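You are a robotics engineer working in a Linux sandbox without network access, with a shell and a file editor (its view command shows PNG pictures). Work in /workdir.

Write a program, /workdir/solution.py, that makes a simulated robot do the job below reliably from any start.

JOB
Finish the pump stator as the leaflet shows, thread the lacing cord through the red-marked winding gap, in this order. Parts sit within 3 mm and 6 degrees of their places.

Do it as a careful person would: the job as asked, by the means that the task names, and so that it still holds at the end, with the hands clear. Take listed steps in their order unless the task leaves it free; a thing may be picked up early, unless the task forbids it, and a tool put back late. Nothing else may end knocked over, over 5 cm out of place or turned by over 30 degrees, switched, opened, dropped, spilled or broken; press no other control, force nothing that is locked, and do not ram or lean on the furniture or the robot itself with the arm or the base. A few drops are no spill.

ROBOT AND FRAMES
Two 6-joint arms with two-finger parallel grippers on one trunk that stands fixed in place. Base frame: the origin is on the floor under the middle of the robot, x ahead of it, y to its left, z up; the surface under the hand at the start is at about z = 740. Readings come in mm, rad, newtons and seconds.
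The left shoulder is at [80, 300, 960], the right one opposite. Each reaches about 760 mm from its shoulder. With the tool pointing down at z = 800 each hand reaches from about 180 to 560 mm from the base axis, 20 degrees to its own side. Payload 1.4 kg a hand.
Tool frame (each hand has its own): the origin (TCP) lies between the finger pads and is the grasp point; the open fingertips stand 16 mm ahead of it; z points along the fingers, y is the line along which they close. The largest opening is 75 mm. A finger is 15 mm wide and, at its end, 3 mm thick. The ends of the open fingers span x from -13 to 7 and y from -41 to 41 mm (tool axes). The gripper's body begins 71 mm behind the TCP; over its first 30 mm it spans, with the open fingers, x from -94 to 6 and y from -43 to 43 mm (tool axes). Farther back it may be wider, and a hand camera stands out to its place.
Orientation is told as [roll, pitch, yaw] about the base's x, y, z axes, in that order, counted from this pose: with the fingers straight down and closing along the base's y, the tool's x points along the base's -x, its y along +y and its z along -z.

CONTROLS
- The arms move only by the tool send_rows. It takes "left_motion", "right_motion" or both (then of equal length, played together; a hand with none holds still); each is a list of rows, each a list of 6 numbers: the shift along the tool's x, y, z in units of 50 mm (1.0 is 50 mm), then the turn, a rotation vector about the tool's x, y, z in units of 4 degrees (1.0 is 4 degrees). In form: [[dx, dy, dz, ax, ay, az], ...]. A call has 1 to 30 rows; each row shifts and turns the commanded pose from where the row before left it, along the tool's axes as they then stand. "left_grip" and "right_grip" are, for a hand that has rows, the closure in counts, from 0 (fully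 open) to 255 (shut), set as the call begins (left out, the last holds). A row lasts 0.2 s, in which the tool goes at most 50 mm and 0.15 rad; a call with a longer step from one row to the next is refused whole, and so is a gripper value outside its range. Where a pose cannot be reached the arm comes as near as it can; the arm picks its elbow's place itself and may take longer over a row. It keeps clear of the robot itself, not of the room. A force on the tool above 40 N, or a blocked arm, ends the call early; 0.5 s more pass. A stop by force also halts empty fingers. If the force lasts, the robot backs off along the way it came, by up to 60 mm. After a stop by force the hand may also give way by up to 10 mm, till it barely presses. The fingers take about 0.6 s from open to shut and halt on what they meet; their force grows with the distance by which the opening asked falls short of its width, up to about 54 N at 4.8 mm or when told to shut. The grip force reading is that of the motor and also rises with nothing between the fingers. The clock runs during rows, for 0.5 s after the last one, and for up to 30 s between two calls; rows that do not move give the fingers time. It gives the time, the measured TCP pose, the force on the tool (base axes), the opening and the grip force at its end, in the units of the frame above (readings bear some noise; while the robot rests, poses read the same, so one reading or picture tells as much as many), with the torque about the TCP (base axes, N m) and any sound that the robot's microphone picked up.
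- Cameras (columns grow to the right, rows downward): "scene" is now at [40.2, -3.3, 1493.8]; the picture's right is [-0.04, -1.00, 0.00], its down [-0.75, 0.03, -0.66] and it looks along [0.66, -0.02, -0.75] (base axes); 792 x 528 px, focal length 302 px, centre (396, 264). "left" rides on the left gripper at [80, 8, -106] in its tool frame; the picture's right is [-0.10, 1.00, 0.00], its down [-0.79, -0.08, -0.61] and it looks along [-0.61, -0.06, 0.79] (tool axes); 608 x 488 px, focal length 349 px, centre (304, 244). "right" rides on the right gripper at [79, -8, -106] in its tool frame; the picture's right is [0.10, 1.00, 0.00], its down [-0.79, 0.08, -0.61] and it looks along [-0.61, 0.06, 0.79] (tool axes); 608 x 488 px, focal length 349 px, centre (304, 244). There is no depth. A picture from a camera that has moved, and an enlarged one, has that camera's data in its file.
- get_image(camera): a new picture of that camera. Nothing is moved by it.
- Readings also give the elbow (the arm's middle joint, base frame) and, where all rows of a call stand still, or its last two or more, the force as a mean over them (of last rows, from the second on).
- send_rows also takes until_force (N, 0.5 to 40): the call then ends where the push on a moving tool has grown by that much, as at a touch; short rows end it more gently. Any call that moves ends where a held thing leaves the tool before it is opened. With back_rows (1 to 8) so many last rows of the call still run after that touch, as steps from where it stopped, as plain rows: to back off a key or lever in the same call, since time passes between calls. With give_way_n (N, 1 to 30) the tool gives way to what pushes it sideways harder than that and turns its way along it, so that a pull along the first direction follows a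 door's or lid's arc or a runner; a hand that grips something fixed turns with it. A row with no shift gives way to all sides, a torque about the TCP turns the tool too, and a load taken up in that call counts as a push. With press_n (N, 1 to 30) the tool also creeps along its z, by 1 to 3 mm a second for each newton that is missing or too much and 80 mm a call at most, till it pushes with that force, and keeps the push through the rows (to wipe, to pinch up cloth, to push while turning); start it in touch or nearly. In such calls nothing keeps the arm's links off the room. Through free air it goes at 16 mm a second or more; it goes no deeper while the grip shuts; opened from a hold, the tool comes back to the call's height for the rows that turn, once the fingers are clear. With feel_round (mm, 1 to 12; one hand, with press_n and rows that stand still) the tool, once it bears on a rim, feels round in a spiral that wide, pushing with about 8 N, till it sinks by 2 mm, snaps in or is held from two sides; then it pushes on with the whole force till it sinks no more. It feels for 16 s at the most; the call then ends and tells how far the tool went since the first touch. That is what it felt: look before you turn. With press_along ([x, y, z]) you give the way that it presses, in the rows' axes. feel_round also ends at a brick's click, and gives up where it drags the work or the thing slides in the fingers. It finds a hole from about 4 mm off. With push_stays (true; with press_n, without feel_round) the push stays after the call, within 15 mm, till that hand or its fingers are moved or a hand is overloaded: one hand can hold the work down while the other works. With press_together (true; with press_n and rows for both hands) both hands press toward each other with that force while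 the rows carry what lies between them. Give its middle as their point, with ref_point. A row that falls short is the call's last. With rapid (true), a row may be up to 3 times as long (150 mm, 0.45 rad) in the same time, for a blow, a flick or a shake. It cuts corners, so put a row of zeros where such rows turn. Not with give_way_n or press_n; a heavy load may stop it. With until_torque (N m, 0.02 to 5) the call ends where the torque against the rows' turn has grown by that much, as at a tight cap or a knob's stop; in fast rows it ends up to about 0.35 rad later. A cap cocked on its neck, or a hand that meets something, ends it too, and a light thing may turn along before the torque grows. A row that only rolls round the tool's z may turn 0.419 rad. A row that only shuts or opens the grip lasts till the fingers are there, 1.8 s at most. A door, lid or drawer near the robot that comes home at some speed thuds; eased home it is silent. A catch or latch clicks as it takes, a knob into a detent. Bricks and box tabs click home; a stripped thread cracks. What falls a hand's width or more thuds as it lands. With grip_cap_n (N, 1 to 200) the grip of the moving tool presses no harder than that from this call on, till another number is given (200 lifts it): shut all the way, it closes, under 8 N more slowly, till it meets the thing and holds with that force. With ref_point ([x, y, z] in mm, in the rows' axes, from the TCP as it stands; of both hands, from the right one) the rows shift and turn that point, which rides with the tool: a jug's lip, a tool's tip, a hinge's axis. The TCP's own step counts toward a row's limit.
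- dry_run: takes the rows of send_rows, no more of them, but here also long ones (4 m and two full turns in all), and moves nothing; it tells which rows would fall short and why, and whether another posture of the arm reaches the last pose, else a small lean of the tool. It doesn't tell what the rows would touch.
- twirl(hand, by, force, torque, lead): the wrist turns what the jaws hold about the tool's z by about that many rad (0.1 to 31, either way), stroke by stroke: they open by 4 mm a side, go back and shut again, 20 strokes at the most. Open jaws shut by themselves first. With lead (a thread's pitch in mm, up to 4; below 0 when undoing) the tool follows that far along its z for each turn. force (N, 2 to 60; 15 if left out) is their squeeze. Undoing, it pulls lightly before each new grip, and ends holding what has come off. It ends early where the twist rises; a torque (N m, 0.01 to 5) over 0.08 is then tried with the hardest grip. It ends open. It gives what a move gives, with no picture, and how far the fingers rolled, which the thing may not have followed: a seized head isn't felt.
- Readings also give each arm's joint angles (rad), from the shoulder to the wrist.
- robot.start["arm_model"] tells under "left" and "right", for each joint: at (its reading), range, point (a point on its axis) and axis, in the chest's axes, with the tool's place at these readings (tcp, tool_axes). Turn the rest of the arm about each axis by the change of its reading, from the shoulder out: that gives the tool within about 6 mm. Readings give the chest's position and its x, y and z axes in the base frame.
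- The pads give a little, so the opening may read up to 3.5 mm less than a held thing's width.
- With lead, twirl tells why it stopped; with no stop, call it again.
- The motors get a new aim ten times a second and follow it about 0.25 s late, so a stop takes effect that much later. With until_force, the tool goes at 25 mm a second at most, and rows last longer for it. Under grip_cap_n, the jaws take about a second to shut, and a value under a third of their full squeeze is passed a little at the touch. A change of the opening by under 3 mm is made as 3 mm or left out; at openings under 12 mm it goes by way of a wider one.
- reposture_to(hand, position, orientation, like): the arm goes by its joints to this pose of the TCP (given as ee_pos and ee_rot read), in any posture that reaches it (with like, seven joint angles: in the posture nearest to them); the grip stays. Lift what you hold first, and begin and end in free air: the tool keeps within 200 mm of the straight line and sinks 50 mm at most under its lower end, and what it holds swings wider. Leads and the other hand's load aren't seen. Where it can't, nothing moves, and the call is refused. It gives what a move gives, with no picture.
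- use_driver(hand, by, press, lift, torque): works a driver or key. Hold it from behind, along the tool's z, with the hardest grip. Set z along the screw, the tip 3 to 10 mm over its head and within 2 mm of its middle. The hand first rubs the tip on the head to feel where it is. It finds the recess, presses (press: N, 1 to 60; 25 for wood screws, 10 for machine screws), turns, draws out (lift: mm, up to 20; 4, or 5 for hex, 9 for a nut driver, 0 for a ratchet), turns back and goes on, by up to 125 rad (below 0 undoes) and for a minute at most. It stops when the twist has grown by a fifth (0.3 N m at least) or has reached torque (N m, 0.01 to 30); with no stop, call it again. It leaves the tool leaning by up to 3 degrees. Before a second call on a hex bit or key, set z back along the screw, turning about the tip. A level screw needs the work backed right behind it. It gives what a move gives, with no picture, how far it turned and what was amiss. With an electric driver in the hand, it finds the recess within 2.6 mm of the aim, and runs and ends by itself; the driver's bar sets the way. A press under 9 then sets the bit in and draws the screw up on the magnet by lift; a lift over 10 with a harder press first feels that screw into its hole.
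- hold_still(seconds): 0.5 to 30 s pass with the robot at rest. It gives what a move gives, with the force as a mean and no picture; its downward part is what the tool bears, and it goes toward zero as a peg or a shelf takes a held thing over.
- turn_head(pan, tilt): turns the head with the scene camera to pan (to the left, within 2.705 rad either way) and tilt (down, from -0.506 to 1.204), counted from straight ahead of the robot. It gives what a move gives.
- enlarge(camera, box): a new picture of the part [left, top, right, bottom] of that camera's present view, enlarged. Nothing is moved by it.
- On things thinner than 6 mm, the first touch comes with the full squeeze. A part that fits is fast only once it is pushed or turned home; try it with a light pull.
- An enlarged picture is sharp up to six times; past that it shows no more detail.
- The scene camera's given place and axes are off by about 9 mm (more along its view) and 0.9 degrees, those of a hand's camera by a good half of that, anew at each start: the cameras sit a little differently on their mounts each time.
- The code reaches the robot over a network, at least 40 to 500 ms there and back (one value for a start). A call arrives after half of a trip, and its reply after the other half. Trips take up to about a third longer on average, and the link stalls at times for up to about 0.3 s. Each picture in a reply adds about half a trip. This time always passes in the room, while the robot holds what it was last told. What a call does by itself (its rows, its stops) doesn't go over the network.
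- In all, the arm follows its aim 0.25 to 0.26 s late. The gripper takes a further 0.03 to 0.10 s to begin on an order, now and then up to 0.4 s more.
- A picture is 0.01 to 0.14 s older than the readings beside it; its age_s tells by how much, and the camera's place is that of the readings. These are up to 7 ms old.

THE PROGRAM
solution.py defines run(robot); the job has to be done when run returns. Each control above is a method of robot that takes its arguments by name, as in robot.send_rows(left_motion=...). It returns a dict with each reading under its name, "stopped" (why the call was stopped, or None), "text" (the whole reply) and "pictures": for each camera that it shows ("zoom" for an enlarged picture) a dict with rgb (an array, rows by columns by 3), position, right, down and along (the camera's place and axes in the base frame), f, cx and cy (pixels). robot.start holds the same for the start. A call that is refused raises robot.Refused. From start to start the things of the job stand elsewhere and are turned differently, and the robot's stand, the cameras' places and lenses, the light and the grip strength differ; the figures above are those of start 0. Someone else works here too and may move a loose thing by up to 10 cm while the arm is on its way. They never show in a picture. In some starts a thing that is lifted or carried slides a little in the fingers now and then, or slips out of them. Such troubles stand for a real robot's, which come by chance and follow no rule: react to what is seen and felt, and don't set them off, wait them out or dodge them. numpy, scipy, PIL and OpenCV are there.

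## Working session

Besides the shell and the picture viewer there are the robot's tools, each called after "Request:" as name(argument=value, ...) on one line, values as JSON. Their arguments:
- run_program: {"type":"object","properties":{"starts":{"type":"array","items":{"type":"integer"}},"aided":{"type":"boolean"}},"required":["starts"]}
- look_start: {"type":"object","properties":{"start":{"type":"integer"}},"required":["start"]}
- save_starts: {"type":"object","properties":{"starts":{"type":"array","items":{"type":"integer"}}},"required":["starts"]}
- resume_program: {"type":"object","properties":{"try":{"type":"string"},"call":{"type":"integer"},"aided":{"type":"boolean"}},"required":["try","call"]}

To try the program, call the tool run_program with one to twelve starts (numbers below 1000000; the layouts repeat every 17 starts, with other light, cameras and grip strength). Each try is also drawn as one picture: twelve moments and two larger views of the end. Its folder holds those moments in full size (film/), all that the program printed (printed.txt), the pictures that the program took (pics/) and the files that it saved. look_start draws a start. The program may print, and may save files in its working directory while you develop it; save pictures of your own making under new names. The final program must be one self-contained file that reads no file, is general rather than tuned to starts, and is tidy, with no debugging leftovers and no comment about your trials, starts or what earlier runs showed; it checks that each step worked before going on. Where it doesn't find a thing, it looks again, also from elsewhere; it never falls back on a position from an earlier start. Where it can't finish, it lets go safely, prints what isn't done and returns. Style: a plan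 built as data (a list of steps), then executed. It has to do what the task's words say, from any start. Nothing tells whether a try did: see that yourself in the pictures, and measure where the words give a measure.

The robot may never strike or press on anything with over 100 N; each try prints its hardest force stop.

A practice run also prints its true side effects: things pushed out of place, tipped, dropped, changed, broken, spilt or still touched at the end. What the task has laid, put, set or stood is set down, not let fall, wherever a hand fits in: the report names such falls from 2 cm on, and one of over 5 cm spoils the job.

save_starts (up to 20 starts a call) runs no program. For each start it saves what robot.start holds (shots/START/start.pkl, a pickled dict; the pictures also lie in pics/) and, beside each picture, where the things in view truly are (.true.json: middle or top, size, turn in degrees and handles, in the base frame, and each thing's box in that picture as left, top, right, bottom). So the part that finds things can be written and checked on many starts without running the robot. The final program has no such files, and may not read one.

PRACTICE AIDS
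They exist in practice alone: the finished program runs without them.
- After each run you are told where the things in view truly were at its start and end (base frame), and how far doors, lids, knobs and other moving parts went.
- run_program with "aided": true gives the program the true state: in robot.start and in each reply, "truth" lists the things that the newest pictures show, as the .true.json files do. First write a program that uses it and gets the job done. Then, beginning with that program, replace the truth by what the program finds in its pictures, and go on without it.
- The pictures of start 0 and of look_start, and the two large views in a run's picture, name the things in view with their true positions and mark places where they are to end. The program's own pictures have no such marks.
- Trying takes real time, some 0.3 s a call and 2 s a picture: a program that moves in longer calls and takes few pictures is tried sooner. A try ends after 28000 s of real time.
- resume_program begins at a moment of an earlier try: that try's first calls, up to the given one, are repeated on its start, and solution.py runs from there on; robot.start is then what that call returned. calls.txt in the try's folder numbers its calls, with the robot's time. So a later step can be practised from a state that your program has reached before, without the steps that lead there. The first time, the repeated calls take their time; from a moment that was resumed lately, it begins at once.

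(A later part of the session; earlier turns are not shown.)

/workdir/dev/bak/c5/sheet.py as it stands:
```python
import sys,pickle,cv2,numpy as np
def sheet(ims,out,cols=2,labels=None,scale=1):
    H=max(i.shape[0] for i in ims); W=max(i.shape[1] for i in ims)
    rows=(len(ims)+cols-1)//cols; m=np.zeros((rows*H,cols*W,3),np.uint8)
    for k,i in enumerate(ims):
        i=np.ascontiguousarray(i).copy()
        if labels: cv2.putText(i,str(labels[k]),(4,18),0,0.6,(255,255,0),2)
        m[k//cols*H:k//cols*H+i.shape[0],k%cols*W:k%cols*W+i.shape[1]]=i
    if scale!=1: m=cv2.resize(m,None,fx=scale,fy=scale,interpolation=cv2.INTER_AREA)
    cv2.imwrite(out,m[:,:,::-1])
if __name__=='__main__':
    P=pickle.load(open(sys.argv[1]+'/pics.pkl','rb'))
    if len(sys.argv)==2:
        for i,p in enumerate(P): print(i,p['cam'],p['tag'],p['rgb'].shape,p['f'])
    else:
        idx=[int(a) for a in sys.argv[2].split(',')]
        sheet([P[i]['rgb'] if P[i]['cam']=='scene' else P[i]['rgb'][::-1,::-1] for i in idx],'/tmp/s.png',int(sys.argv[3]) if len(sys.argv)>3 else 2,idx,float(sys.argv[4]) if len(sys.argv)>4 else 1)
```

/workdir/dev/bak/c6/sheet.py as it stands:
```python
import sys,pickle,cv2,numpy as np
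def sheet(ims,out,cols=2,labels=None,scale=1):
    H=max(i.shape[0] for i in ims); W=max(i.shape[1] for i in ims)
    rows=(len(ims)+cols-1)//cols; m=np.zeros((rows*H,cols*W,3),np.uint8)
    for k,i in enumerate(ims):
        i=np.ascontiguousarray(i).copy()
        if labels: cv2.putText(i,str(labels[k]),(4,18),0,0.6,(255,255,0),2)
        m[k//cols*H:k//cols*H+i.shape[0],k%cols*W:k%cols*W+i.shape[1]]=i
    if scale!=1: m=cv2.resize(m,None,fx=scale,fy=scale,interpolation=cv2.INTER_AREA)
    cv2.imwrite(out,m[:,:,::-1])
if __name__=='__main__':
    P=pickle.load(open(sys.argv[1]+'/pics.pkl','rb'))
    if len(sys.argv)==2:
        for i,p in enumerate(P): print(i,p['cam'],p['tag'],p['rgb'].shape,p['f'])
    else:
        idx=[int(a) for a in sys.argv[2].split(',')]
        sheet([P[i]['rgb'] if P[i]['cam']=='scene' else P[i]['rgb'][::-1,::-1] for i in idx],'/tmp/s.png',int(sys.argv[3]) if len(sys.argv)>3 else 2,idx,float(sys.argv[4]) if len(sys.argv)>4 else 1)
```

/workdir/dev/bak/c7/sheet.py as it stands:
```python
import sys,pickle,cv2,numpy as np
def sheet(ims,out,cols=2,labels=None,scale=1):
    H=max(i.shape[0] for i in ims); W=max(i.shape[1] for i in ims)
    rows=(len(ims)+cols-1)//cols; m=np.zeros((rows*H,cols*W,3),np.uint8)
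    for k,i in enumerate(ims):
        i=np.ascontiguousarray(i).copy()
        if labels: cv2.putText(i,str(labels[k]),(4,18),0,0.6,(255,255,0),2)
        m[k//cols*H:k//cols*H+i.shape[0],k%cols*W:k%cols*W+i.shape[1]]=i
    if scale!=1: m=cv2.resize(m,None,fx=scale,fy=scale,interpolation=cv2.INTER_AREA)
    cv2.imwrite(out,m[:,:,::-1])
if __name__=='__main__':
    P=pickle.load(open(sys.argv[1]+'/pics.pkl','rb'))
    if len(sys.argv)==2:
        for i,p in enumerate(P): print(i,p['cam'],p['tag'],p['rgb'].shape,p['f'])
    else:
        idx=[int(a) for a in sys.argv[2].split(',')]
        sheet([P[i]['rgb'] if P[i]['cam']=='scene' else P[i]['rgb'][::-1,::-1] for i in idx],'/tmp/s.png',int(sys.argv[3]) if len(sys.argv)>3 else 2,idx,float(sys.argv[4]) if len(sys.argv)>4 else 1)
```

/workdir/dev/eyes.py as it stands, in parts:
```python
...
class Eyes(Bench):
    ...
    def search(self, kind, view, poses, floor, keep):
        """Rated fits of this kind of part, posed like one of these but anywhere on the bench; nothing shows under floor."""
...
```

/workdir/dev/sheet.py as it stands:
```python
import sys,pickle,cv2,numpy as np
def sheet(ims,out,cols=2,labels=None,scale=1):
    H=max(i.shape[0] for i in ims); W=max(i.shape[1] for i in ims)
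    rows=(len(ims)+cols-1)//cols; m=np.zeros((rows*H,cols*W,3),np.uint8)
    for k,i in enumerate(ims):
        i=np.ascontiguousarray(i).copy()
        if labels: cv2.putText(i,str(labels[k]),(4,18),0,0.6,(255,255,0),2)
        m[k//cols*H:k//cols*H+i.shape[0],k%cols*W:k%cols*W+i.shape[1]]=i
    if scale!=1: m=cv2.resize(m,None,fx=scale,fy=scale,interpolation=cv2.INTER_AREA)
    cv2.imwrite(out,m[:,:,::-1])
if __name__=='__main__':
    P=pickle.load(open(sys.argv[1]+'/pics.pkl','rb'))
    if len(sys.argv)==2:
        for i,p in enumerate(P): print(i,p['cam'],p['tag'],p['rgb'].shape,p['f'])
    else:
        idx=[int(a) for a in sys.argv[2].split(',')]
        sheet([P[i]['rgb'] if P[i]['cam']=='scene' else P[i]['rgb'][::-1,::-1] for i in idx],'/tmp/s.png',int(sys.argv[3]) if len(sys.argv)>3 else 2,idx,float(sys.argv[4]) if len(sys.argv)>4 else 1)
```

```bash
cd /workdir/dev; sed -n 228,299p vision.py; echo ------; sed -n 15,38p grips.py; echo -----; cat devlog.py; cat lg sm ov2.py
```

```text
            weights = weights / max(1.5, reach / 2) ** 2
            normal = rows.T @ (rows * weights[:, None]) + stiffness
            T = nudged(T, np.linalg.solve(normal, rows.T @ (misses * weights) + stiffness @ twist_to(T, prior)))
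        good = (strength > 0.2) & (np.abs(misses) < 1.2)
        merit = (np.minimum(strength / 0.4, 1) / (1 + misses ** 2)).sum() / (len(misses) + 4)
        result = Fit(T, good.mean(), int(good.sum()), np.linalg.inv(normal), merit)
    return result


def slide(shape, view, T, reach, blur=1.5):
    """Shift the shape across the picture, by up to reach pixels, to where its edges suit best."""
    edges = seen_edges(shape, T, view)
    if len(edges) < 8:
        return 0.0, T
    edges = moved(T, edges[::len(edges) // 250 + 1])
    pixels, normals, depth = image_edges(view, edges)
    if blur not in view.blurred:
        view.blurred[blur] = cv2.GaussianBlur(view.shades, (0, 0), blur * 0.7)
    smooth = view.blurred[blur]
    steps = np.arange(-reach, reach + 1, blur * 1.3)
    shifts = np.stack(np.meshgrid(steps, steps), -1).reshape(-1, 2)
    spots, across = pixels[:, None] + shifts, normals[:, None] * blur * 1.2
    suits = saturated(contrast(sample(smooth, spots - across) - sample(smooth, spots + across), edges[:, 9:]))
    score = suits.mean(0) * (1 - 0.15 * (shifts ** 2).sum(1) / reach ** 2)
    best = score.argmax()
    middle = pixels.mean(0)
    way = (view.ray(middle + shifts[best]) - view.ray(middle)) * depth.mean()
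    return score[best], shift(way) @ T


def best_fit(shape, views, guesses, stray, prior, doubt, keep=3):
    """Slide the guesses over the first view by up to stray mm, and refine the best of them."""
    view = views[0]
    reach = float(np.clip(stray * view.f / np.linalg.norm(prior[:3, 3] - view.T[:3, 3]), 6, 150))
    blur = max(1.5, reach / 26)
    slid = sorted((slide(shape, view, guess, reach, blur) for guess in guesses), key=lambda s: -s[0])
    reaches = (5 * blur, 3.5 * blur, 2.5 * blur, 4, 2.5, 2)
    fits = [refine(shape, views, guess, doubt, reaches, prior) for _, guess in slid[:keep]]
    return max(fits, key=lambda fit: fit.merit, default=Fit(prior))


def locate(shape, views, T, doubt, tries=1, keep=3):
    """Find the shape near pose T, from so many guesses."""
    covariance = np.diag(doubt ** 2) if doubt.ndim == 1 else doubt
    sight = unit(T[:3, 3] - views[0].T[:3, 3])
    chance = np.random.default_rng(len(views) + tries)
    guesses = [T]
    for depth in np.linspace(-2, 2, tries - 1) * np.sqrt(sight @ covariance[:3, :3] @ sight):
        guesses.append(nudged(T, np.r_[sight * depth, chance.multivariate_normal(np.zeros(6), covariance)[3:]]))
    return best_fit(shape, views, guesses, 2.5 * np.sqrt(np.diag(covariance)[:3].max()), T, doubt, keep)


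def slopes_of(view, cue):
    """How steeply the cue falls in each of 16 directions, at half the picture's size and with a margin."""
    smooth = cv2.GaussianBlur(view.shades @ np.float32(cue), (0, 0), 1.5)
    dx, dy = (cv2.Sobel(smooth, cv2.CV_32F, k, 1 - k)[::2, ::2] / 2 for k in (1, 0))
    return [np.pad(saturated(np.maximum(-dx * float(np.cos(a)) - dy * float(np.sin(a)), 0)), 150) for a in np.arange(16) * np.pi / 8]


def scan(view, slopes, edges, middle, count):
    """The scores and level shifts with which these edges suit the picture best, in an upright strip of it round their middle."""
    edges = edges[::len(edges) // 90 + 1]
    pixels, normals, _ = image_edges(view, edges)
    centre = view.project(middle)[0]
    left, right = (np.clip(centre[0] + np.array([-0.12, 0.12]) * view.size[0], 0, view.size[0]) / 2).astype(int)
    score = np.zeros((view.size[1] // 2, right - left), np.float32)
    ways = np.round(np.arctan2(normals[:, 1], normals[:, 0]) * 8 / np.pi).astype(int) % 16
    for (column, row), way in zip(np.clip((pixels - centre) / 2 + 150, 0, 300).round().astype(int), ways):
        score += slopes[way][row:row + len(score), column + left:column + right]
    rows, columns = np.nonzero(score == cv2.dilate(score, np.ones((15, 15), np.uint8)))
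    return [(score[rows[k], columns[k]] / len(ways), view.at_height((2 * (left + columns[k]), 2 * rows[k]), middle[2]) - middle)
            for k in np.argsort(-score[rows, columns])[:count]]
------
        self.T, self.width, self.cost, self.gape = T, width, cost, gape

    @property
    def opening(self):
        return self.width + self.gape


def pinch(height, heading, tilt, bite):
    """The tool's pose with its fingertips bite mm beyond a part's middle line at this height."""
    return shift(Z * height) @ tool_axes(heading, tilt) @ shift(Z * (bite - Gripper.TIP))


def sheet_pinch(side, along, tilt, dip=7.0):
    """Pads on a separator's faces, coming from one side, their lowest corner dip mm under its top edge."""
    slope = np.tan(np.radians(tilt))
    behind, ahead = min(17 - along, dip * slope), min(17 + along, dip / slope, 12 * np.cos(np.radians(tilt)))
    middle = along + (behind - ahead) / 2
    chord = shift(-X * Separator.RADIUS) @ station(side * np.degrees(middle / Separator.RADIUS), Separator.RADIUS)
    corner = shift(0, side * (along - middle), Separator.LENGTH - dip)
    return chord @ corner @ tool_axes(-90 * side, tilt) @ shift(-Gripper.FRONT, 0, -Gripper.TIP)


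def level_pinch(kind, roll, along, tilt, dip, heading=0):
    """A hold on the sides of a lying part, the pads' lowest corner ahead of its middle and under its top by these mm."""
-----
"""development logging: log() prints to log.txt and keeps overlays"""
import builtins,time,os,pickle,cv2,numpy as np
import vision
np.set_printoptions(precision=2,suppress=True,linewidth=200)
T0=time.time(); N=[0]; STATE={'calls':0}
def fmt(a):
    if isinstance(a,(float,np.floating)): return f'{a:.2f}'
    if isinstance(a,np.ndarray) and a.shape==(6,) and STATE.get('deg',True): return str(np.r_[a[:3],np.degrees(a[3:])])
    return str(a).replace('np.float64','').replace('np.float32','').replace('array','')
def overlay(view,items):
    im=view.rgb.copy()
    for shape,T in items:
        e=vision.seen_edges(shape,T,view)
        if len(e)==0: continue
        e=vision.moved(T,e); px,n,_=vision.image_edges(view,e); off,st=vision.seek_edges(view,e,2.5)
        for p,o,s in zip(px,off,st):
            cv2.circle(im,(int(round(p[0])),int(round(p[1]))),1,(0,255,0) if s>0.2 and abs(o)<1.2 else (255,0,255),-1)
    return im[::-1,::-1] if view.size[0]<700 else im
def log(*a,view=None,items=()):
    tag=''
    if view is not None and not STATE.get('offline'):
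        os.makedirs('ov',exist_ok=True); N[0]+=1; tag=f'[ov{N[0]}]'
        cv2.imwrite(f'ov/{N[0]:03d}.jpg',overlay(view,items)[:,:,::-1])
        pickle.dump(dict(png=cv2.imencode('.png',view.rgb)[1],f=view.f,centre=view.centre,T=view.T,items=[(type(s).__name__,T) for s,T in items]),open(f'ov/{N[0]:03d}.pkl','wb'))
    line=f"{time.time()-T0:5.0f} c{STATE.get('calls',0)} t{STATE.get('time',0):.0f} "+' '.join(fmt(x) for x in a)+' '+tag
    if STATE.get('offline'): print(line)
    else:
        with open('log.txt','a') as f: f.write(line+'\n')
builtins.log=log
class Spy:
    """counts calls, keeps the truth"""
    def __init__(s,robot):
        s.r=robot; s.start=robot.start; s.Refused=robot.Refused; s.truth=robot.start.get('truth')
        log('wall clock',time.time())
    def __getattr__(s,name):
        def call(**k):
            if time.time()-T0>STATE.get('limit',1e9) or os.path.exists('STOP') or os.path.exists('/workdir/dev/STOP'): raise RuntimeError('time limit')
            r=getattr(s.r,name)(**k); STATE['calls']=STATE.get('calls',0)+1
            if 'time' in r: STATE['time']=r['time']
            if r.get('truth'): s.truth=STATE['truth']=r['truth']
            if r.get('stopped'): log('STOPPED',r['stopped'])
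            snd=[l for l in r.get('text','').split('\n') if 'sound' in l or 'heard' in l or 'short' in l]
            if snd: log('TEXT',snd)
            return r
        return call
import copy
def checkpoint(b,tag=''):
    """save the program's state beside the number of calls made"""
    if STATE.get('offline'): return
    holders=[b]+b.arms; robot=b.robot
    for h in holders: h.robot=None
    try:
        os.makedirs('cp',exist_ok=True); pickle.dump(b,open(f"cp/{STATE['calls']}.pkl",'wb'))
    finally:
        for h in holders: h.robot=robot
    log('CHECKPOINT',STATE['calls'],tag)
builtins.checkpoint=checkpoint
def restore(robot,run,call,cls=None):
    b=pickle.load(open(f'/workdir/runs/{run}/cp/{call}.pkl','rb')); STATE['calls']=call
    if cls: b.__class__=cls
    for h in [b]+b.arms: h.robot=robot
    for a in b.arms:
        if not hasattr(a,'untrimmed'): a.untrimmed=None
        if not hasattr(a,'expected'): a.expected=a.in_hand
    if isinstance(b.racks,list):
        import shapes; r=b.racks; b.racks={shapes.Sleeve:r[:3],shapes.Separator:r[3:6]+r[12:],shapes.Wedge:r[6:12]}
    for p in b.parts: p.__dict__={**type(p)(p.T).__dict__,**p.__dict__}
    return b
def load(run,k):
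    d=pickle.load(open(f'/workdir/runs/{run}/ov/{k:03d}.pkl','rb'))
    rgb=cv2.imdecode(d['png'],1); T=d['T']
    v=vision.View(dict(rgb=rgb,f=d['f'],cx=d['centre'][0]+.5,cy=d['centre'][1]+.5,right=T[:3,0],down=T[:3,1],along=T[:3,2],position=T[:3,3]))
    v.items=d['items']; return v

LAY=[(600,50),(550,50),(550,0),(600,0),(550,100),(500,150),(550,-50),(600,-50)]
SOF={0:0,1:1,4:1,5:1,9:1,13:1,15:1,2:2,3:3,8:3,14:3,6:4,12:4,7:5,16:5,10:6,11:7}
def log_truth(name):
    if STATE.get('offline'): return
    S=np.r_[LAY[SOF[int(os.getcwd().split('start')[-1].split('_')[0])%17]],840]-5
    out=[]
    for t in STATE.get('truth',[]) if isinstance(STATE.get('truth',[]),list) else STATE['truth']['things']:
        kind=t['name'].split()[-1]
        if kind in('wedge','separator','sleeve','bodkin') and (name=='ALL' or kind==name.split()[-1]):
            c=np.array(t['centre'])-S; r=np.hypot(*c[:2])
            if r<100: out.append(f"{t['name'][:1]}{kind[:2]} a{np.degrees(np.arctan2(c[1],c[0])):.1f} r{r:.1f} z{c[2]:.0f} t{t['tilt']} y{t['yaw']:.0f}")
            elif kind=='bodkin' or t['tilt']>8: out.append(f"{t['name']} {c} t{t['tilt']} y{t['yaw']:.0f}")
    log('TRUTH',' | '.join(out))
builtins.log_truth=log_truth
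#!/bin/bash
# lg RUN FROM_PATTERN [N] [WIDTH]: the log without the small moves
sed -n "/$2/,\$p" /workdir/runs/$1/log.txt | grep -v "  lead \|  sweep \|  settle \|^  \(File\|  \)\|^Traceback\|^ *$" | head -${3:-60} | cut -c1-${4:-170}
#!/bin/bash
# sm RUN: one line per run: step@time, first chain, troubles
grep -h "=====\|chain\|TROUBLE\|GAVE\|SLID\|nudged\|ENTRY" /workdir/runs/$1/log.txt | python3 -c "
import sys,re,itertools
out=[];first=False
for l in sys.stdin:
    w=l.split()
    if '=====' in l:
        if int(w[4])>4: out.append('| '+w[4]+' '+w[1]+' '+w[2])
        first=True
    elif 'chain' in l:
        if first: out.append(''.join(a[0]+b for a,b in re.findall(r\"'(\w+)', (\d+)\",l))); first=False
    elif 'TROUBLE' in l: out.append('!'+'_'.join(x[:6] for x in l.split('Traceback')[0].split()[4:] if x!='the')[:30]); first=True
    elif 'SLID' in l: out.append('SW' if 'watcher' in l else 'S')
    elif 'nudged' in l: out.append('N')
    elif 'ENTRY' in l: out.append('e' if 'True' in l else 'e?')
print('$1',' '.join(k+(f'*{n}' if n>1 else '') for k,g in itertools.groupby(out) for n in [len(list(g))])[:${2:-900}])
"
import sys,cv2,devlog
from sheet import sheet
# ov2.py cols scale run:idx[r] ... (r = raw picture)
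ims=[];names=[]
for a in sys.argv[3:]:
    run,idx=a.split(':')
    for i in idx.split(','):
        if i.endswith('r'):
            im=devlog.load(run,int(i[:-1])).rgb; im=im[::-1,::-1] if im.shape[1]<700 else im
        else: im=cv2.imread(f'/workdir/runs/{run}/ov/{int(i):03d}.jpg')[:,:,::-1]
        ims.append(im if im.shape[1]<700 else cv2.resize(im,(608,405))); names.append(run[-2:]+':'+i)
sheet(ims,'/tmp/s.png',int(sys.argv[1]),names,float(sys.argv[2]))
```

```bash
cd /workdir/runs; ls -d 02[3-8]* | tr '\n' ' '; cat > /tmp/stat.py <<'EOF'
import re,glob,collections,numpy as np
D=collections.defaultdict(list)
for f in sorted(glob.glob('/workdir/runs/02[2-8]*/log.txt')):
    L=[l for l in open(f)]
    prev=None
    for i,l in enumerate(L):
        m=re.search(r' look (\w+) (\w+) (\w+) ([\d.]+) (\d+)',l)
        if m:
            close='settle' in L[i-1]
            D[(m[3],'close' if close else 'first')].append(float(m[4]))
        m=re.search(r' held (\w+) (\w+) ([\d.]+) (\d+)',l)
        if m:
            back=[x for x in L[max(0,i-3):i] if 'wide' not in x and 'SLID' not in x]
            D[(m[2],'held-after-close' if 'closed' in back[-1] else 'held')].append(float(m[3])); last=m[2]
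        m=re.search(r' watched ([\d.]+) (\d+)',l)
        if m: D[(last,'watched')].append(float(m[1]))
for k in sorted(D):
    v=np.array(D[k]); print(k,len(v),np.percentile(v,[0,2,5,10,25,50,90]).round(2))
EOF
python3 /tmp/stat.py; grep -n "held phase\|watched\|look .* phase\|closed\|=====" 028_start132/log.txt | sed -n '/===== 11/,/===== 14/p' | cut -c1-150 | head -70
```

```text
023_start20 023_start23 023_start27 023_start33 024_start34 024_start35 024_start36 024_start41 024_start42 024_start45 024_start46 024_start50 025_start51 025_start52 025_start53 025_start54 025_start55 025_start57 025_start58 025_start67 026_start101 026_start118 026_start69 026_start71 026_start84 026_start88 027_start121 027_start127 028_start124 028_start126 028_start128 028_start129 028_start130 028_start131 028_start132 028_start133 028_start134 028_start135 ('bodkin', 'close') 65 [0.1  0.19 0.31 0.41 0.49 0.64 0.83]
('bodkin', 'first') 73 [0.07 0.15 0.3  0.45 0.62 0.8  0.94]
('bodkin', 'held') 162 [0.05 0.21 0.28 0.38 0.49 0.59 0.76]
('bodkin', 'held-after-close') 30 [0.35 0.39 0.42 0.46 0.5  0.62 0.86]
('bodkin', 'watched') 149 [0.15 0.32 0.52 0.65 0.76 0.88 0.96]
('separator', 'close') 97 [0.   0.   0.   0.   0.56 0.8  0.95]
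('separator', 'first') 102 [0.08 0.21 0.46 0.61 0.82 0.91 0.98]
('separator', 'held') 465 [0.   0.14 0.22 0.37 0.56 0.71 0.93]
('separator', 'held-after-close') 89 [0.02 0.08 0.12 0.16 0.35 0.66 0.95]
('separator', 'watched') 428 [0.   0.53 0.66 0.73 0.82 0.92 0.99]
('sleeve', 'close') 68 [0.   0.12 0.43 0.58 0.78 0.92 1.  ]
('sleeve', 'first') 68 [0.64 0.67 0.69 0.75 0.87 0.92 1.  ]
('sleeve', 'held') 619 [0.65 0.69 0.71 0.75 0.84 0.94 1.  ]
('sleeve', 'held-after-close') 68 [0.5  0.65 0.69 0.72 0.82 0.9  1.  ]
('sleeve', 'watched') 488 [0.55 0.64 0.66 0.68 0.76 0.94 1.  ]
('wedge', 'close') 150 [0.73 0.91 0.94 0.97 1.   1.   1.  ]
('wedge', 'first') 160 [0.09 0.66 0.8  0.87 0.9  0.92 0.99]
('wedge', 'held') 1448 [0.   0.03 0.25 0.67 0.79 0.85 0.99]
('wedge', 'held-after-close') 149 [0.79 0.8  0.95 0.97 0.99 1.   1.  ]
('wedge', 'watched') 540 [0.19 0.38 0.43 0.48 0.56 0.66 0.89]
420:  734 c270 t448 ===== 11 phase separator at 22.5 degrees cpu 70 MB 141 
425:  740 c272 t453 look left phase separator 0.96 90 [ 0.36 -5.94  2.58 -0.72 -0.25 -0.12] [2.51 3.2  1.4 ] [ov114]
429:  747 c276 t460 look left phase separator 0.82 75 [-3.07  2.9   0.86  0.68  0.32  1.69] [0.35 2.01 0.36] [ov115]
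432:  754 c279 t465 closed 0.00 [ 0.95  0.54 -0.41 -0.18  0.09  0.07] [-1.29  1.43  1.03] 
433:  759 c281 t467 held phase separator 0.97 67 [ 0.06 -0.38  0.39 -0.53  0.03  0.76] [ov116]
442:  789 c286 t478 held phase separator 0.66 47 [ 0.07 -0.16  0.26 -0.28 -0.1   0.04] [ov120]
443:  789 c286 t478 watched 1.00 140 [ 0.09 -0.14  0.04 -0.2  -0.28 -0.13] [ov121]
451:  804 c292 t486 held phase separator 0.70 50 [-0.   -0.22  0.28 -0.32  0.18  0.36] [ov124]
452:  804 c292 t486 watched 0.97 135 [-0.26  0.38 -0.17 -0.42 -0.42 -0.65] [ov125]
459:  815 c297 t491 held phase separator 0.51 36 [ 0.12 -0.22  0.34 -0.35 -0.04  0.23] [ov128]
460:  816 c297 t491 watched 0.91 124 [-0.24  0.5   0.27 -0.35 -0.4  -0.5 ] [ov129]
471:  833 c304 t499 held phase separator 0.52 17 [ 0.14 -0.02  0.01 -0.02 -0.03  0.21] [ov132]
472:  833 c304 t499 watched 0.84 56 [ 0.12 -0.15 -0.01 -0.37 -0.1  -0.11] [ov133]
483:  849 c311 t506 held phase separator 0.52 17 [ 0.11 -0.01  0.   -0.01 -0.02  0.16] [ov136]
484:  850 c311 t506 watched 0.85 56 [-0.19  0.15 -0.07 -0.32 -0.19 -0.21] [ov137]
519:  912 c334 t545 ===== 12 phase separator at -22.5 degrees cpu 96 MB 141 
524:  922 c336 t553 look right phase separator 0.91 82 [-4.37  4.21 -0.91 -0.6   0.06 -0.75] [1.61 2.16 1.8 ] [ov150]
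527:  928 c339 t558 look right phase separator 0.68 60 [-0.51 -0.16 -0.25 -0.16  0.18  0.01] [0.3  2.04 0.64] [ov151]
530:  935 c342 t563 closed 0.00 [-0.66 -0.44 -0.94  0.49 -0.32 -0.47] [-0.62 -0.23  1.02] 
531:  940 c344 t566 held phase separator 0.80 85 [-0.76  0.23  0.37  0.41  0.44  0.33] [ov152]
541:  985 c350 t581 held phase separator 0.74 78 [-1.06  0.21  0.37  0.34  0.87  0.36] [ov156]
543:  986 c350 t581 watched 0.65 82 [ 0.74  1.36 -0.82  0.27 -0.07  0.19] [ov157]
552: 1007 c357 t592 held phase separator 0.78 83 [-0.93  0.23  0.28  0.46  0.65  0.39] [ov160]
553: 1008 c357 t592 watched 0.81 101 [ 0.71  0.6  -0.2  -0.98 -0.79  0.82] [ov161]
558: 1016 c360 t595 held phase separator 0.77 82 [-0.87  0.24  0.3   0.46  0.54  0.56] [ov164]
559: 1017 c360 t595 watched 0.66 84 [ 1.05  1.85 -1.18  1.06 -0.8   0.19] [ov165]
563: 1026 c363 t598 held phase separator 0.81 87 [-0.93  0.34  0.41  0.54  0.64  0.48] [ov168]
564: 1026 c363 t598 watched 0.54 69 [ 0.9   1.91 -1.86  1.17 -0.35 -0.01] [ov169]
568: 1034 c366 t601 held phase separator 0.81 87 [-0.83  0.22  0.3   0.43  0.51  0.54] [ov172]
569: 1034 c366 t601 watched 0.79 99 [ 1.15  1.39 -0.8  -0.88 -0.97  0.87] [ov173]
573: 1045 c369 t605 held phase separator 0.73 80 [-0.37 -0.01  0.08  0.04  0.04  0.94] [ov176]
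574: 1045 c369 t605 watched 0.80 101 [ 1.08  1.88 -0.79  0.22 -0.52  0.52] [ov177]
585: 1064 c376 t613 held phase separator 0.98 43 [-0.67 -0.05 -0.    0.01  0.63 -0.07] [ov180]
586: 1064 c376 t613 watched 0.74 42 [ 0.16  0.24  0.54  0.12 -0.19  0.31] [ov181]
595: 1076 c381 t618 held phase separator 0.78 14 [-0.07 -0.01 -0.   -0.    0.07  0.03] [ov184]
596: 1076 c381 t618 watched 0.73 36 [ 0.04 -0.02  0.25  0.08 -0.1   0.1 ] [ov185]
605: 1088 c385 t624 ===== 13 phase separator at -67.5 degrees cpu 120 MB 143 
610: 1097 c387 t631 look right phase separator 0.53 48 [  5.79 -11.48  -1.16   0.88   0.15   1.23] [1.12 2.43 2.38] [ov190]
614: 1106 c391 t637 look right phase separator 0.00 0 [0. 0. 0. 0. 0. 0.] None [ov191]
619: 1116 c396 t644 closed 0.00 [-0.75 -0.23  0.15  0.24  0.19 -0.28] [-2.09  0.53  0.51] 
621: 1121 c398 t647 held phase separator 0.02 1 [ 0.04  0.02  0.    0.01 -0.04  0.02] [ov192]
632: 1145 c404 t660 held phase separator 0.00 0 [ 0.  0.  0. -0. -0. -0.] [ov196]
634: 1147 c404 t660 watched 0.00 0 [-0.45 -0.24 -0.03 -0.1   0.23 -0.03] [ov197]
645: 1160 c412 t672 held phase separator 0.14 15 [ 0.27 -0.44 -0.58 -0.37 -0.32  0.05] [ov200]
647: 1161 c412 t672 watched 0.40 55 [-0.69  0.92 -5.98  0.9   1.37  0.3 ] [ov201]
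655: 1171 c417 t679 held phase separator 0.25 26 [ 0.48 -0.24 -0.4  -0.2  -0.54  0.01] [ov204]
656: 1172 c417 t679 watched 0.41 51 [-0.55  0.08 -1.65 -0.06  0.98  0.15] [ov205]
667: 1181 c423 t686 held phase separator 0.19 10 [ 0.15  0.05  0.01  0.03 -0.14 -0.02] [ov208]
668: 1181 c423 t686 watched 0.00 0 [ 0.  0.  0. -0.  0. -0.] [ov209]
677: 1188 c427 t690 held phase separator 0.17 7 [ 0.04  0.01  0.    0.01 -0.03 -0.01] [ov212]
678: 1189 c427 t690 watched 0.00 0 [ 0.66  0.26  0.03  0.15 -0.34  0.03] [ov213]
1168: 1984 c718 t1202 ===== 14 red sleeve on its lead cpu 303 MB 162 
```

```bash
cd /workdir/runs; grep -H -A3 " closed " 02[5-8]*/log.txt | grep "held phase" | awk '{print $1, $7,$8,$NF}' | sort -k2 -n | head -24; echo; grep -H -B1 " look .* phase" 02[5-8]*/log.txt | grep -A1 settle | grep look | awk '{print $1,$8,$9,$NF}' | sort -k2 -n | head -16
```

```text
025_start51/log.txt- separator 0.30 [ov208]
025_start51/log.txt- separator 0.49 [ov172]
025_start51/log.txt- separator 0.79 [ov176]
025_start51/log.txt- separator 0.96 [ov132]
025_start52/log.txt- separator 0.08 [ov214]
025_start52/log.txt- separator 0.16 [ov263]
025_start52/log.txt- separator 0.88 [ov174]
025_start54/log.txt- separator 0.71 [ov195]
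025_start54/log.txt- separator 0.72 [ov267]
025_start54/log.txt- separator 0.74 [ov235]
025_start54/log.txt- separator 0.83 [ov231]
025_start54/log.txt- separator 0.85 [ov227]
025_start54/log.txt- separator 0.96 [ov263]
025_start54/log.txt- separator 1.00 [ov199]
025_start55/log.txt- separator 0.35 [ov263]
025_start55/log.txt- separator 0.40 [ov309]
025_start55/log.txt- separator 0.89 [ov269]
025_start55/log.txt- separator 0.97 [ov205]
025_start57/log.txt- separator 0.26 [ov483]
025_start57/log.txt- separator 0.84 [ov451]
025_start57/log.txt- separator 0.85 [ov414]
025_start58/log.txt- separator 0.26 [ov112]
025_start58/log.txt- separator 0.37 [ov176]
025_start58/log.txt- separator 0.52 [ov140]

025_start51/log.txt: separator 0.58 [ov207]
025_start51/log.txt: separator 0.94 [ov171]
025_start51/log.txt: separator 0.95 [ov175]
025_start51/log.txt: separator 0.97 [ov131]
025_start52/log.txt: separator 0.00 [ov213]
025_start52/log.txt: separator 0.00 [ov262]
025_start52/log.txt: separator 0.85 [ov173]
025_start54/log.txt: separator 0.61 [ov234]
025_start54/log.txt: separator 0.70 [ov194]
025_start54/log.txt: separator 0.90 [ov226]
025_start54/log.txt: separator 0.91 [ov262]
025_start54/log.txt: separator 0.91 [ov266]
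025_start54/log.txt: separator 0.92 [ov230]
025_start54/log.txt: separator 0.95 [ov198]
025_start55/log.txt: separator 0.00 [ov308]
025_start55/log.txt: separator 0.86 [ov262]
```

```bash
cd /workdir/dev; ./py ov2.py 4 0.8 025_start51:208 025_start52:213,214,262,263 025_start55:263,308,309 025_start57:483 025_start58:112,176 028_start132:192
```

```text
(no output)
```

View /tmp/s.png

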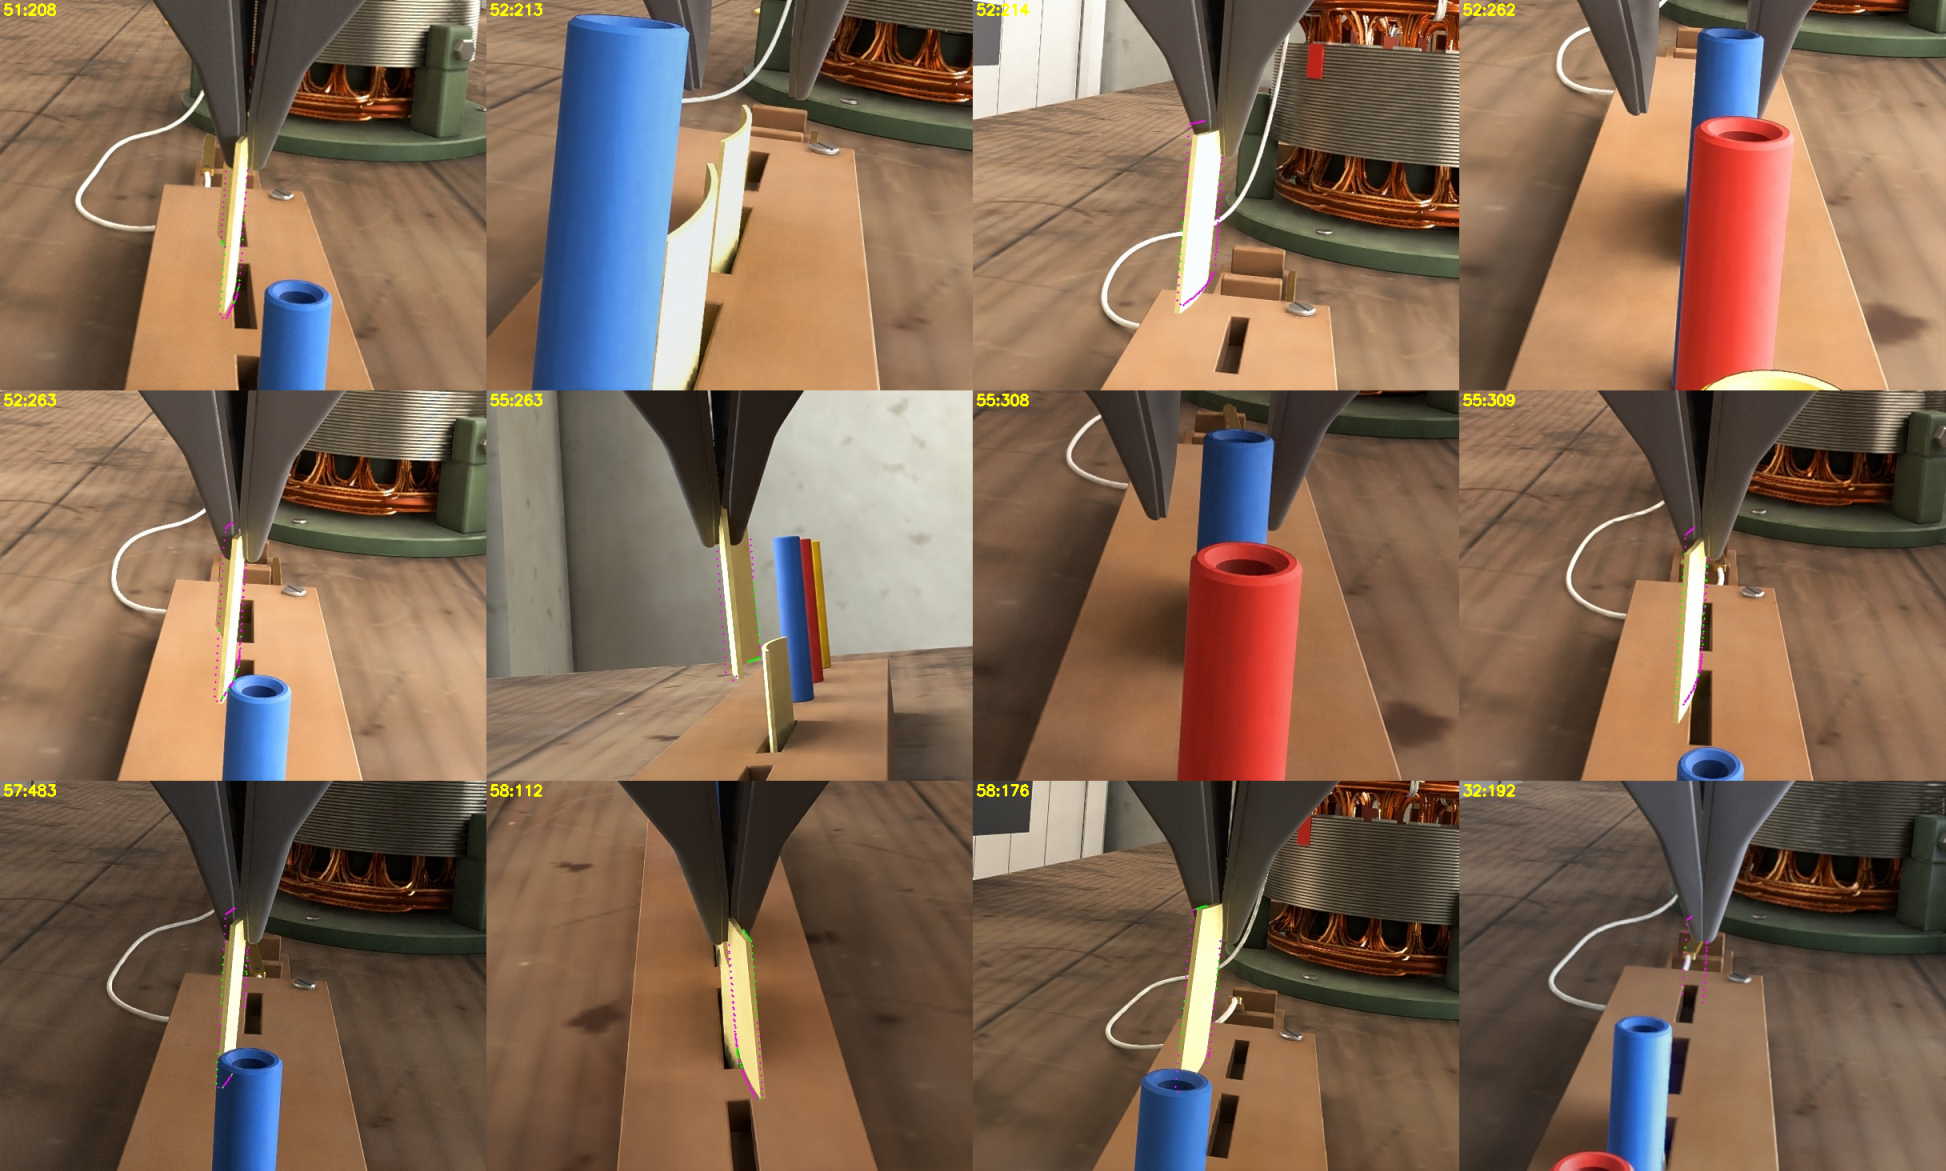

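```bash
cd /workdir/runs; for f in 02[2-8]*/log.txt; do awk -v f=$f '/ look .* sleeve/{ if (prev ~ /settle/ && $8<0.72) print f, first, "||", $6,$8,$9,$10,$11,$12,$13,$NF; else first=$8" "$NF } {prev=$0}' $f; done; cat /tmp/svtest.py | head -40
```

```text
023_start27/log.txt 0.80 [ov258] || yellow 0.66 73 [ 0.39 0.86 0.18 [ov259]
024_start41/log.txt 0.90 [ov689] || red 0.35 23 [ 1.94 -0.05 0.06 [ov690]
024_start41/log.txt 0.75 [ov730] || yellow 0.68 52 [-4.6 -2.53 1.93 0.09 [ov731]
024_start41/log.txt 0.89 [ov766] || blue 0.57 62 [-4.08 -0.49 3.17 -0.83 [ov767]
024_start42/log.txt 1.00 [ov504] || yellow 0.00 0 [0. 0. 0. 0. [ov505]
024_start45/log.txt 1.00 [ov483] || yellow 0.00 0 [0. 0. 0. 0. [ov484]
024_start50/log.txt 0.90 [ov710] || yellow 0.37 37 [-4.33 -0.29 1.44 -0.94 [ov711]
025_start52/log.txt 0.69 [ov467] || yellow 0.62 47 [ 0.04 0.22 -0.24 [ov468]
028_start126/log.txt 0.90 [ov252] || red 0.57 62 [-4.11 -0.44 3.61 -1.01 [ov253]
028_start126/log.txt 0.70 [ov284] || yellow 0.62 48 [-2.03 2.55 -3.51 -0.47 [ov285]
028_start126/log.txt 0.87 [ov321] || blue 0.65 71 [-4.75 0.43 4.24 -0.82 [ov322]
028_start129/log.txt 0.93 [ov227] || red 0.69 57 [ 0.93 2.44 -0. [ov228]
028_start129/log.txt 0.81 [ov263] || yellow 0.66 72 [ 0.8 2.82 -0.28 [ov264]
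028_start132/log.txt 0.90 [ov404] || red 0.62 47 [-2.69 1.34 1.54 0.06 [ov405]
028_start132/log.txt 0.68 [ov436] || yellow 0.58 47 [ 1.13 0.02 0.09 [ov437]
028_start132/log.txt 0.95 [ov463] || blue 0.62 48 [-4.3 2.39 0.99 -0.01 [ov464]
028_start134/log.txt 0.83 [ov272] || yellow 0.55 43 [ 0.83 1.8 0.96 [ov273]
import sys,glob,re,json,pickle,numpy as np,cv2
sys.path.insert(0,'/workdir/dev')
import devlog; devlog.STATE['offline']=True
from job import *
for f in sorted(glob.glob('/workdir/runs/02[5-8]*/log.txt')):
    run=f.split('/')[-2]; txt=open(f).read()
    c=int(re.search(r'c(\d+) t\d+ ===== 4',txt)[1])
    job=devlog.restore(None,run,c,Job)
    views=[]
    for j in sorted(glob.glob(f'/workdir/runs/{run}/pics/*_zoom.json')):
        d=json.load(open(j))
        if d['position'][2]>1400:
            d['rgb']=cv2.imread(j[:-4]+'png')[...,::-1].copy(); views.append(View(d,job.head))
            if len(views)==3: break
    v=views[2]; out=[]
    for cue in((-1.0,2.0,-1.0,0),STRAW):
        Separator.CUE=cue; found=[]
        for view in views[1:3]:
            for m,fit in job.search(Separator,view,[shift(0,0,BENCH+12)],BENCH+20,24): found.append((m,fit.T[:3,3]))
        best=[]
        for m,p in sorted(found,key=lambda s:-s[0]):
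            if all(np.hypot(*(p-q)[:2])>20 for _,q in best): best.append((m,p))
        out.append(' '.join(f'{m:.2f}'+('' if abs(p[0]+70)<10 and -360<p[1]<-230 else '!') for m,p in best[:5]))
    print(run,' | '.join(out))
```

```bash
cd /workdir/dev; ./py ov2.py 4 0.8 024_start41:689,690,766,767 024_start50:710,711 028_start126:321,322 028_start132:463,464 028_start134:272,273
```

```text
(no output)
```

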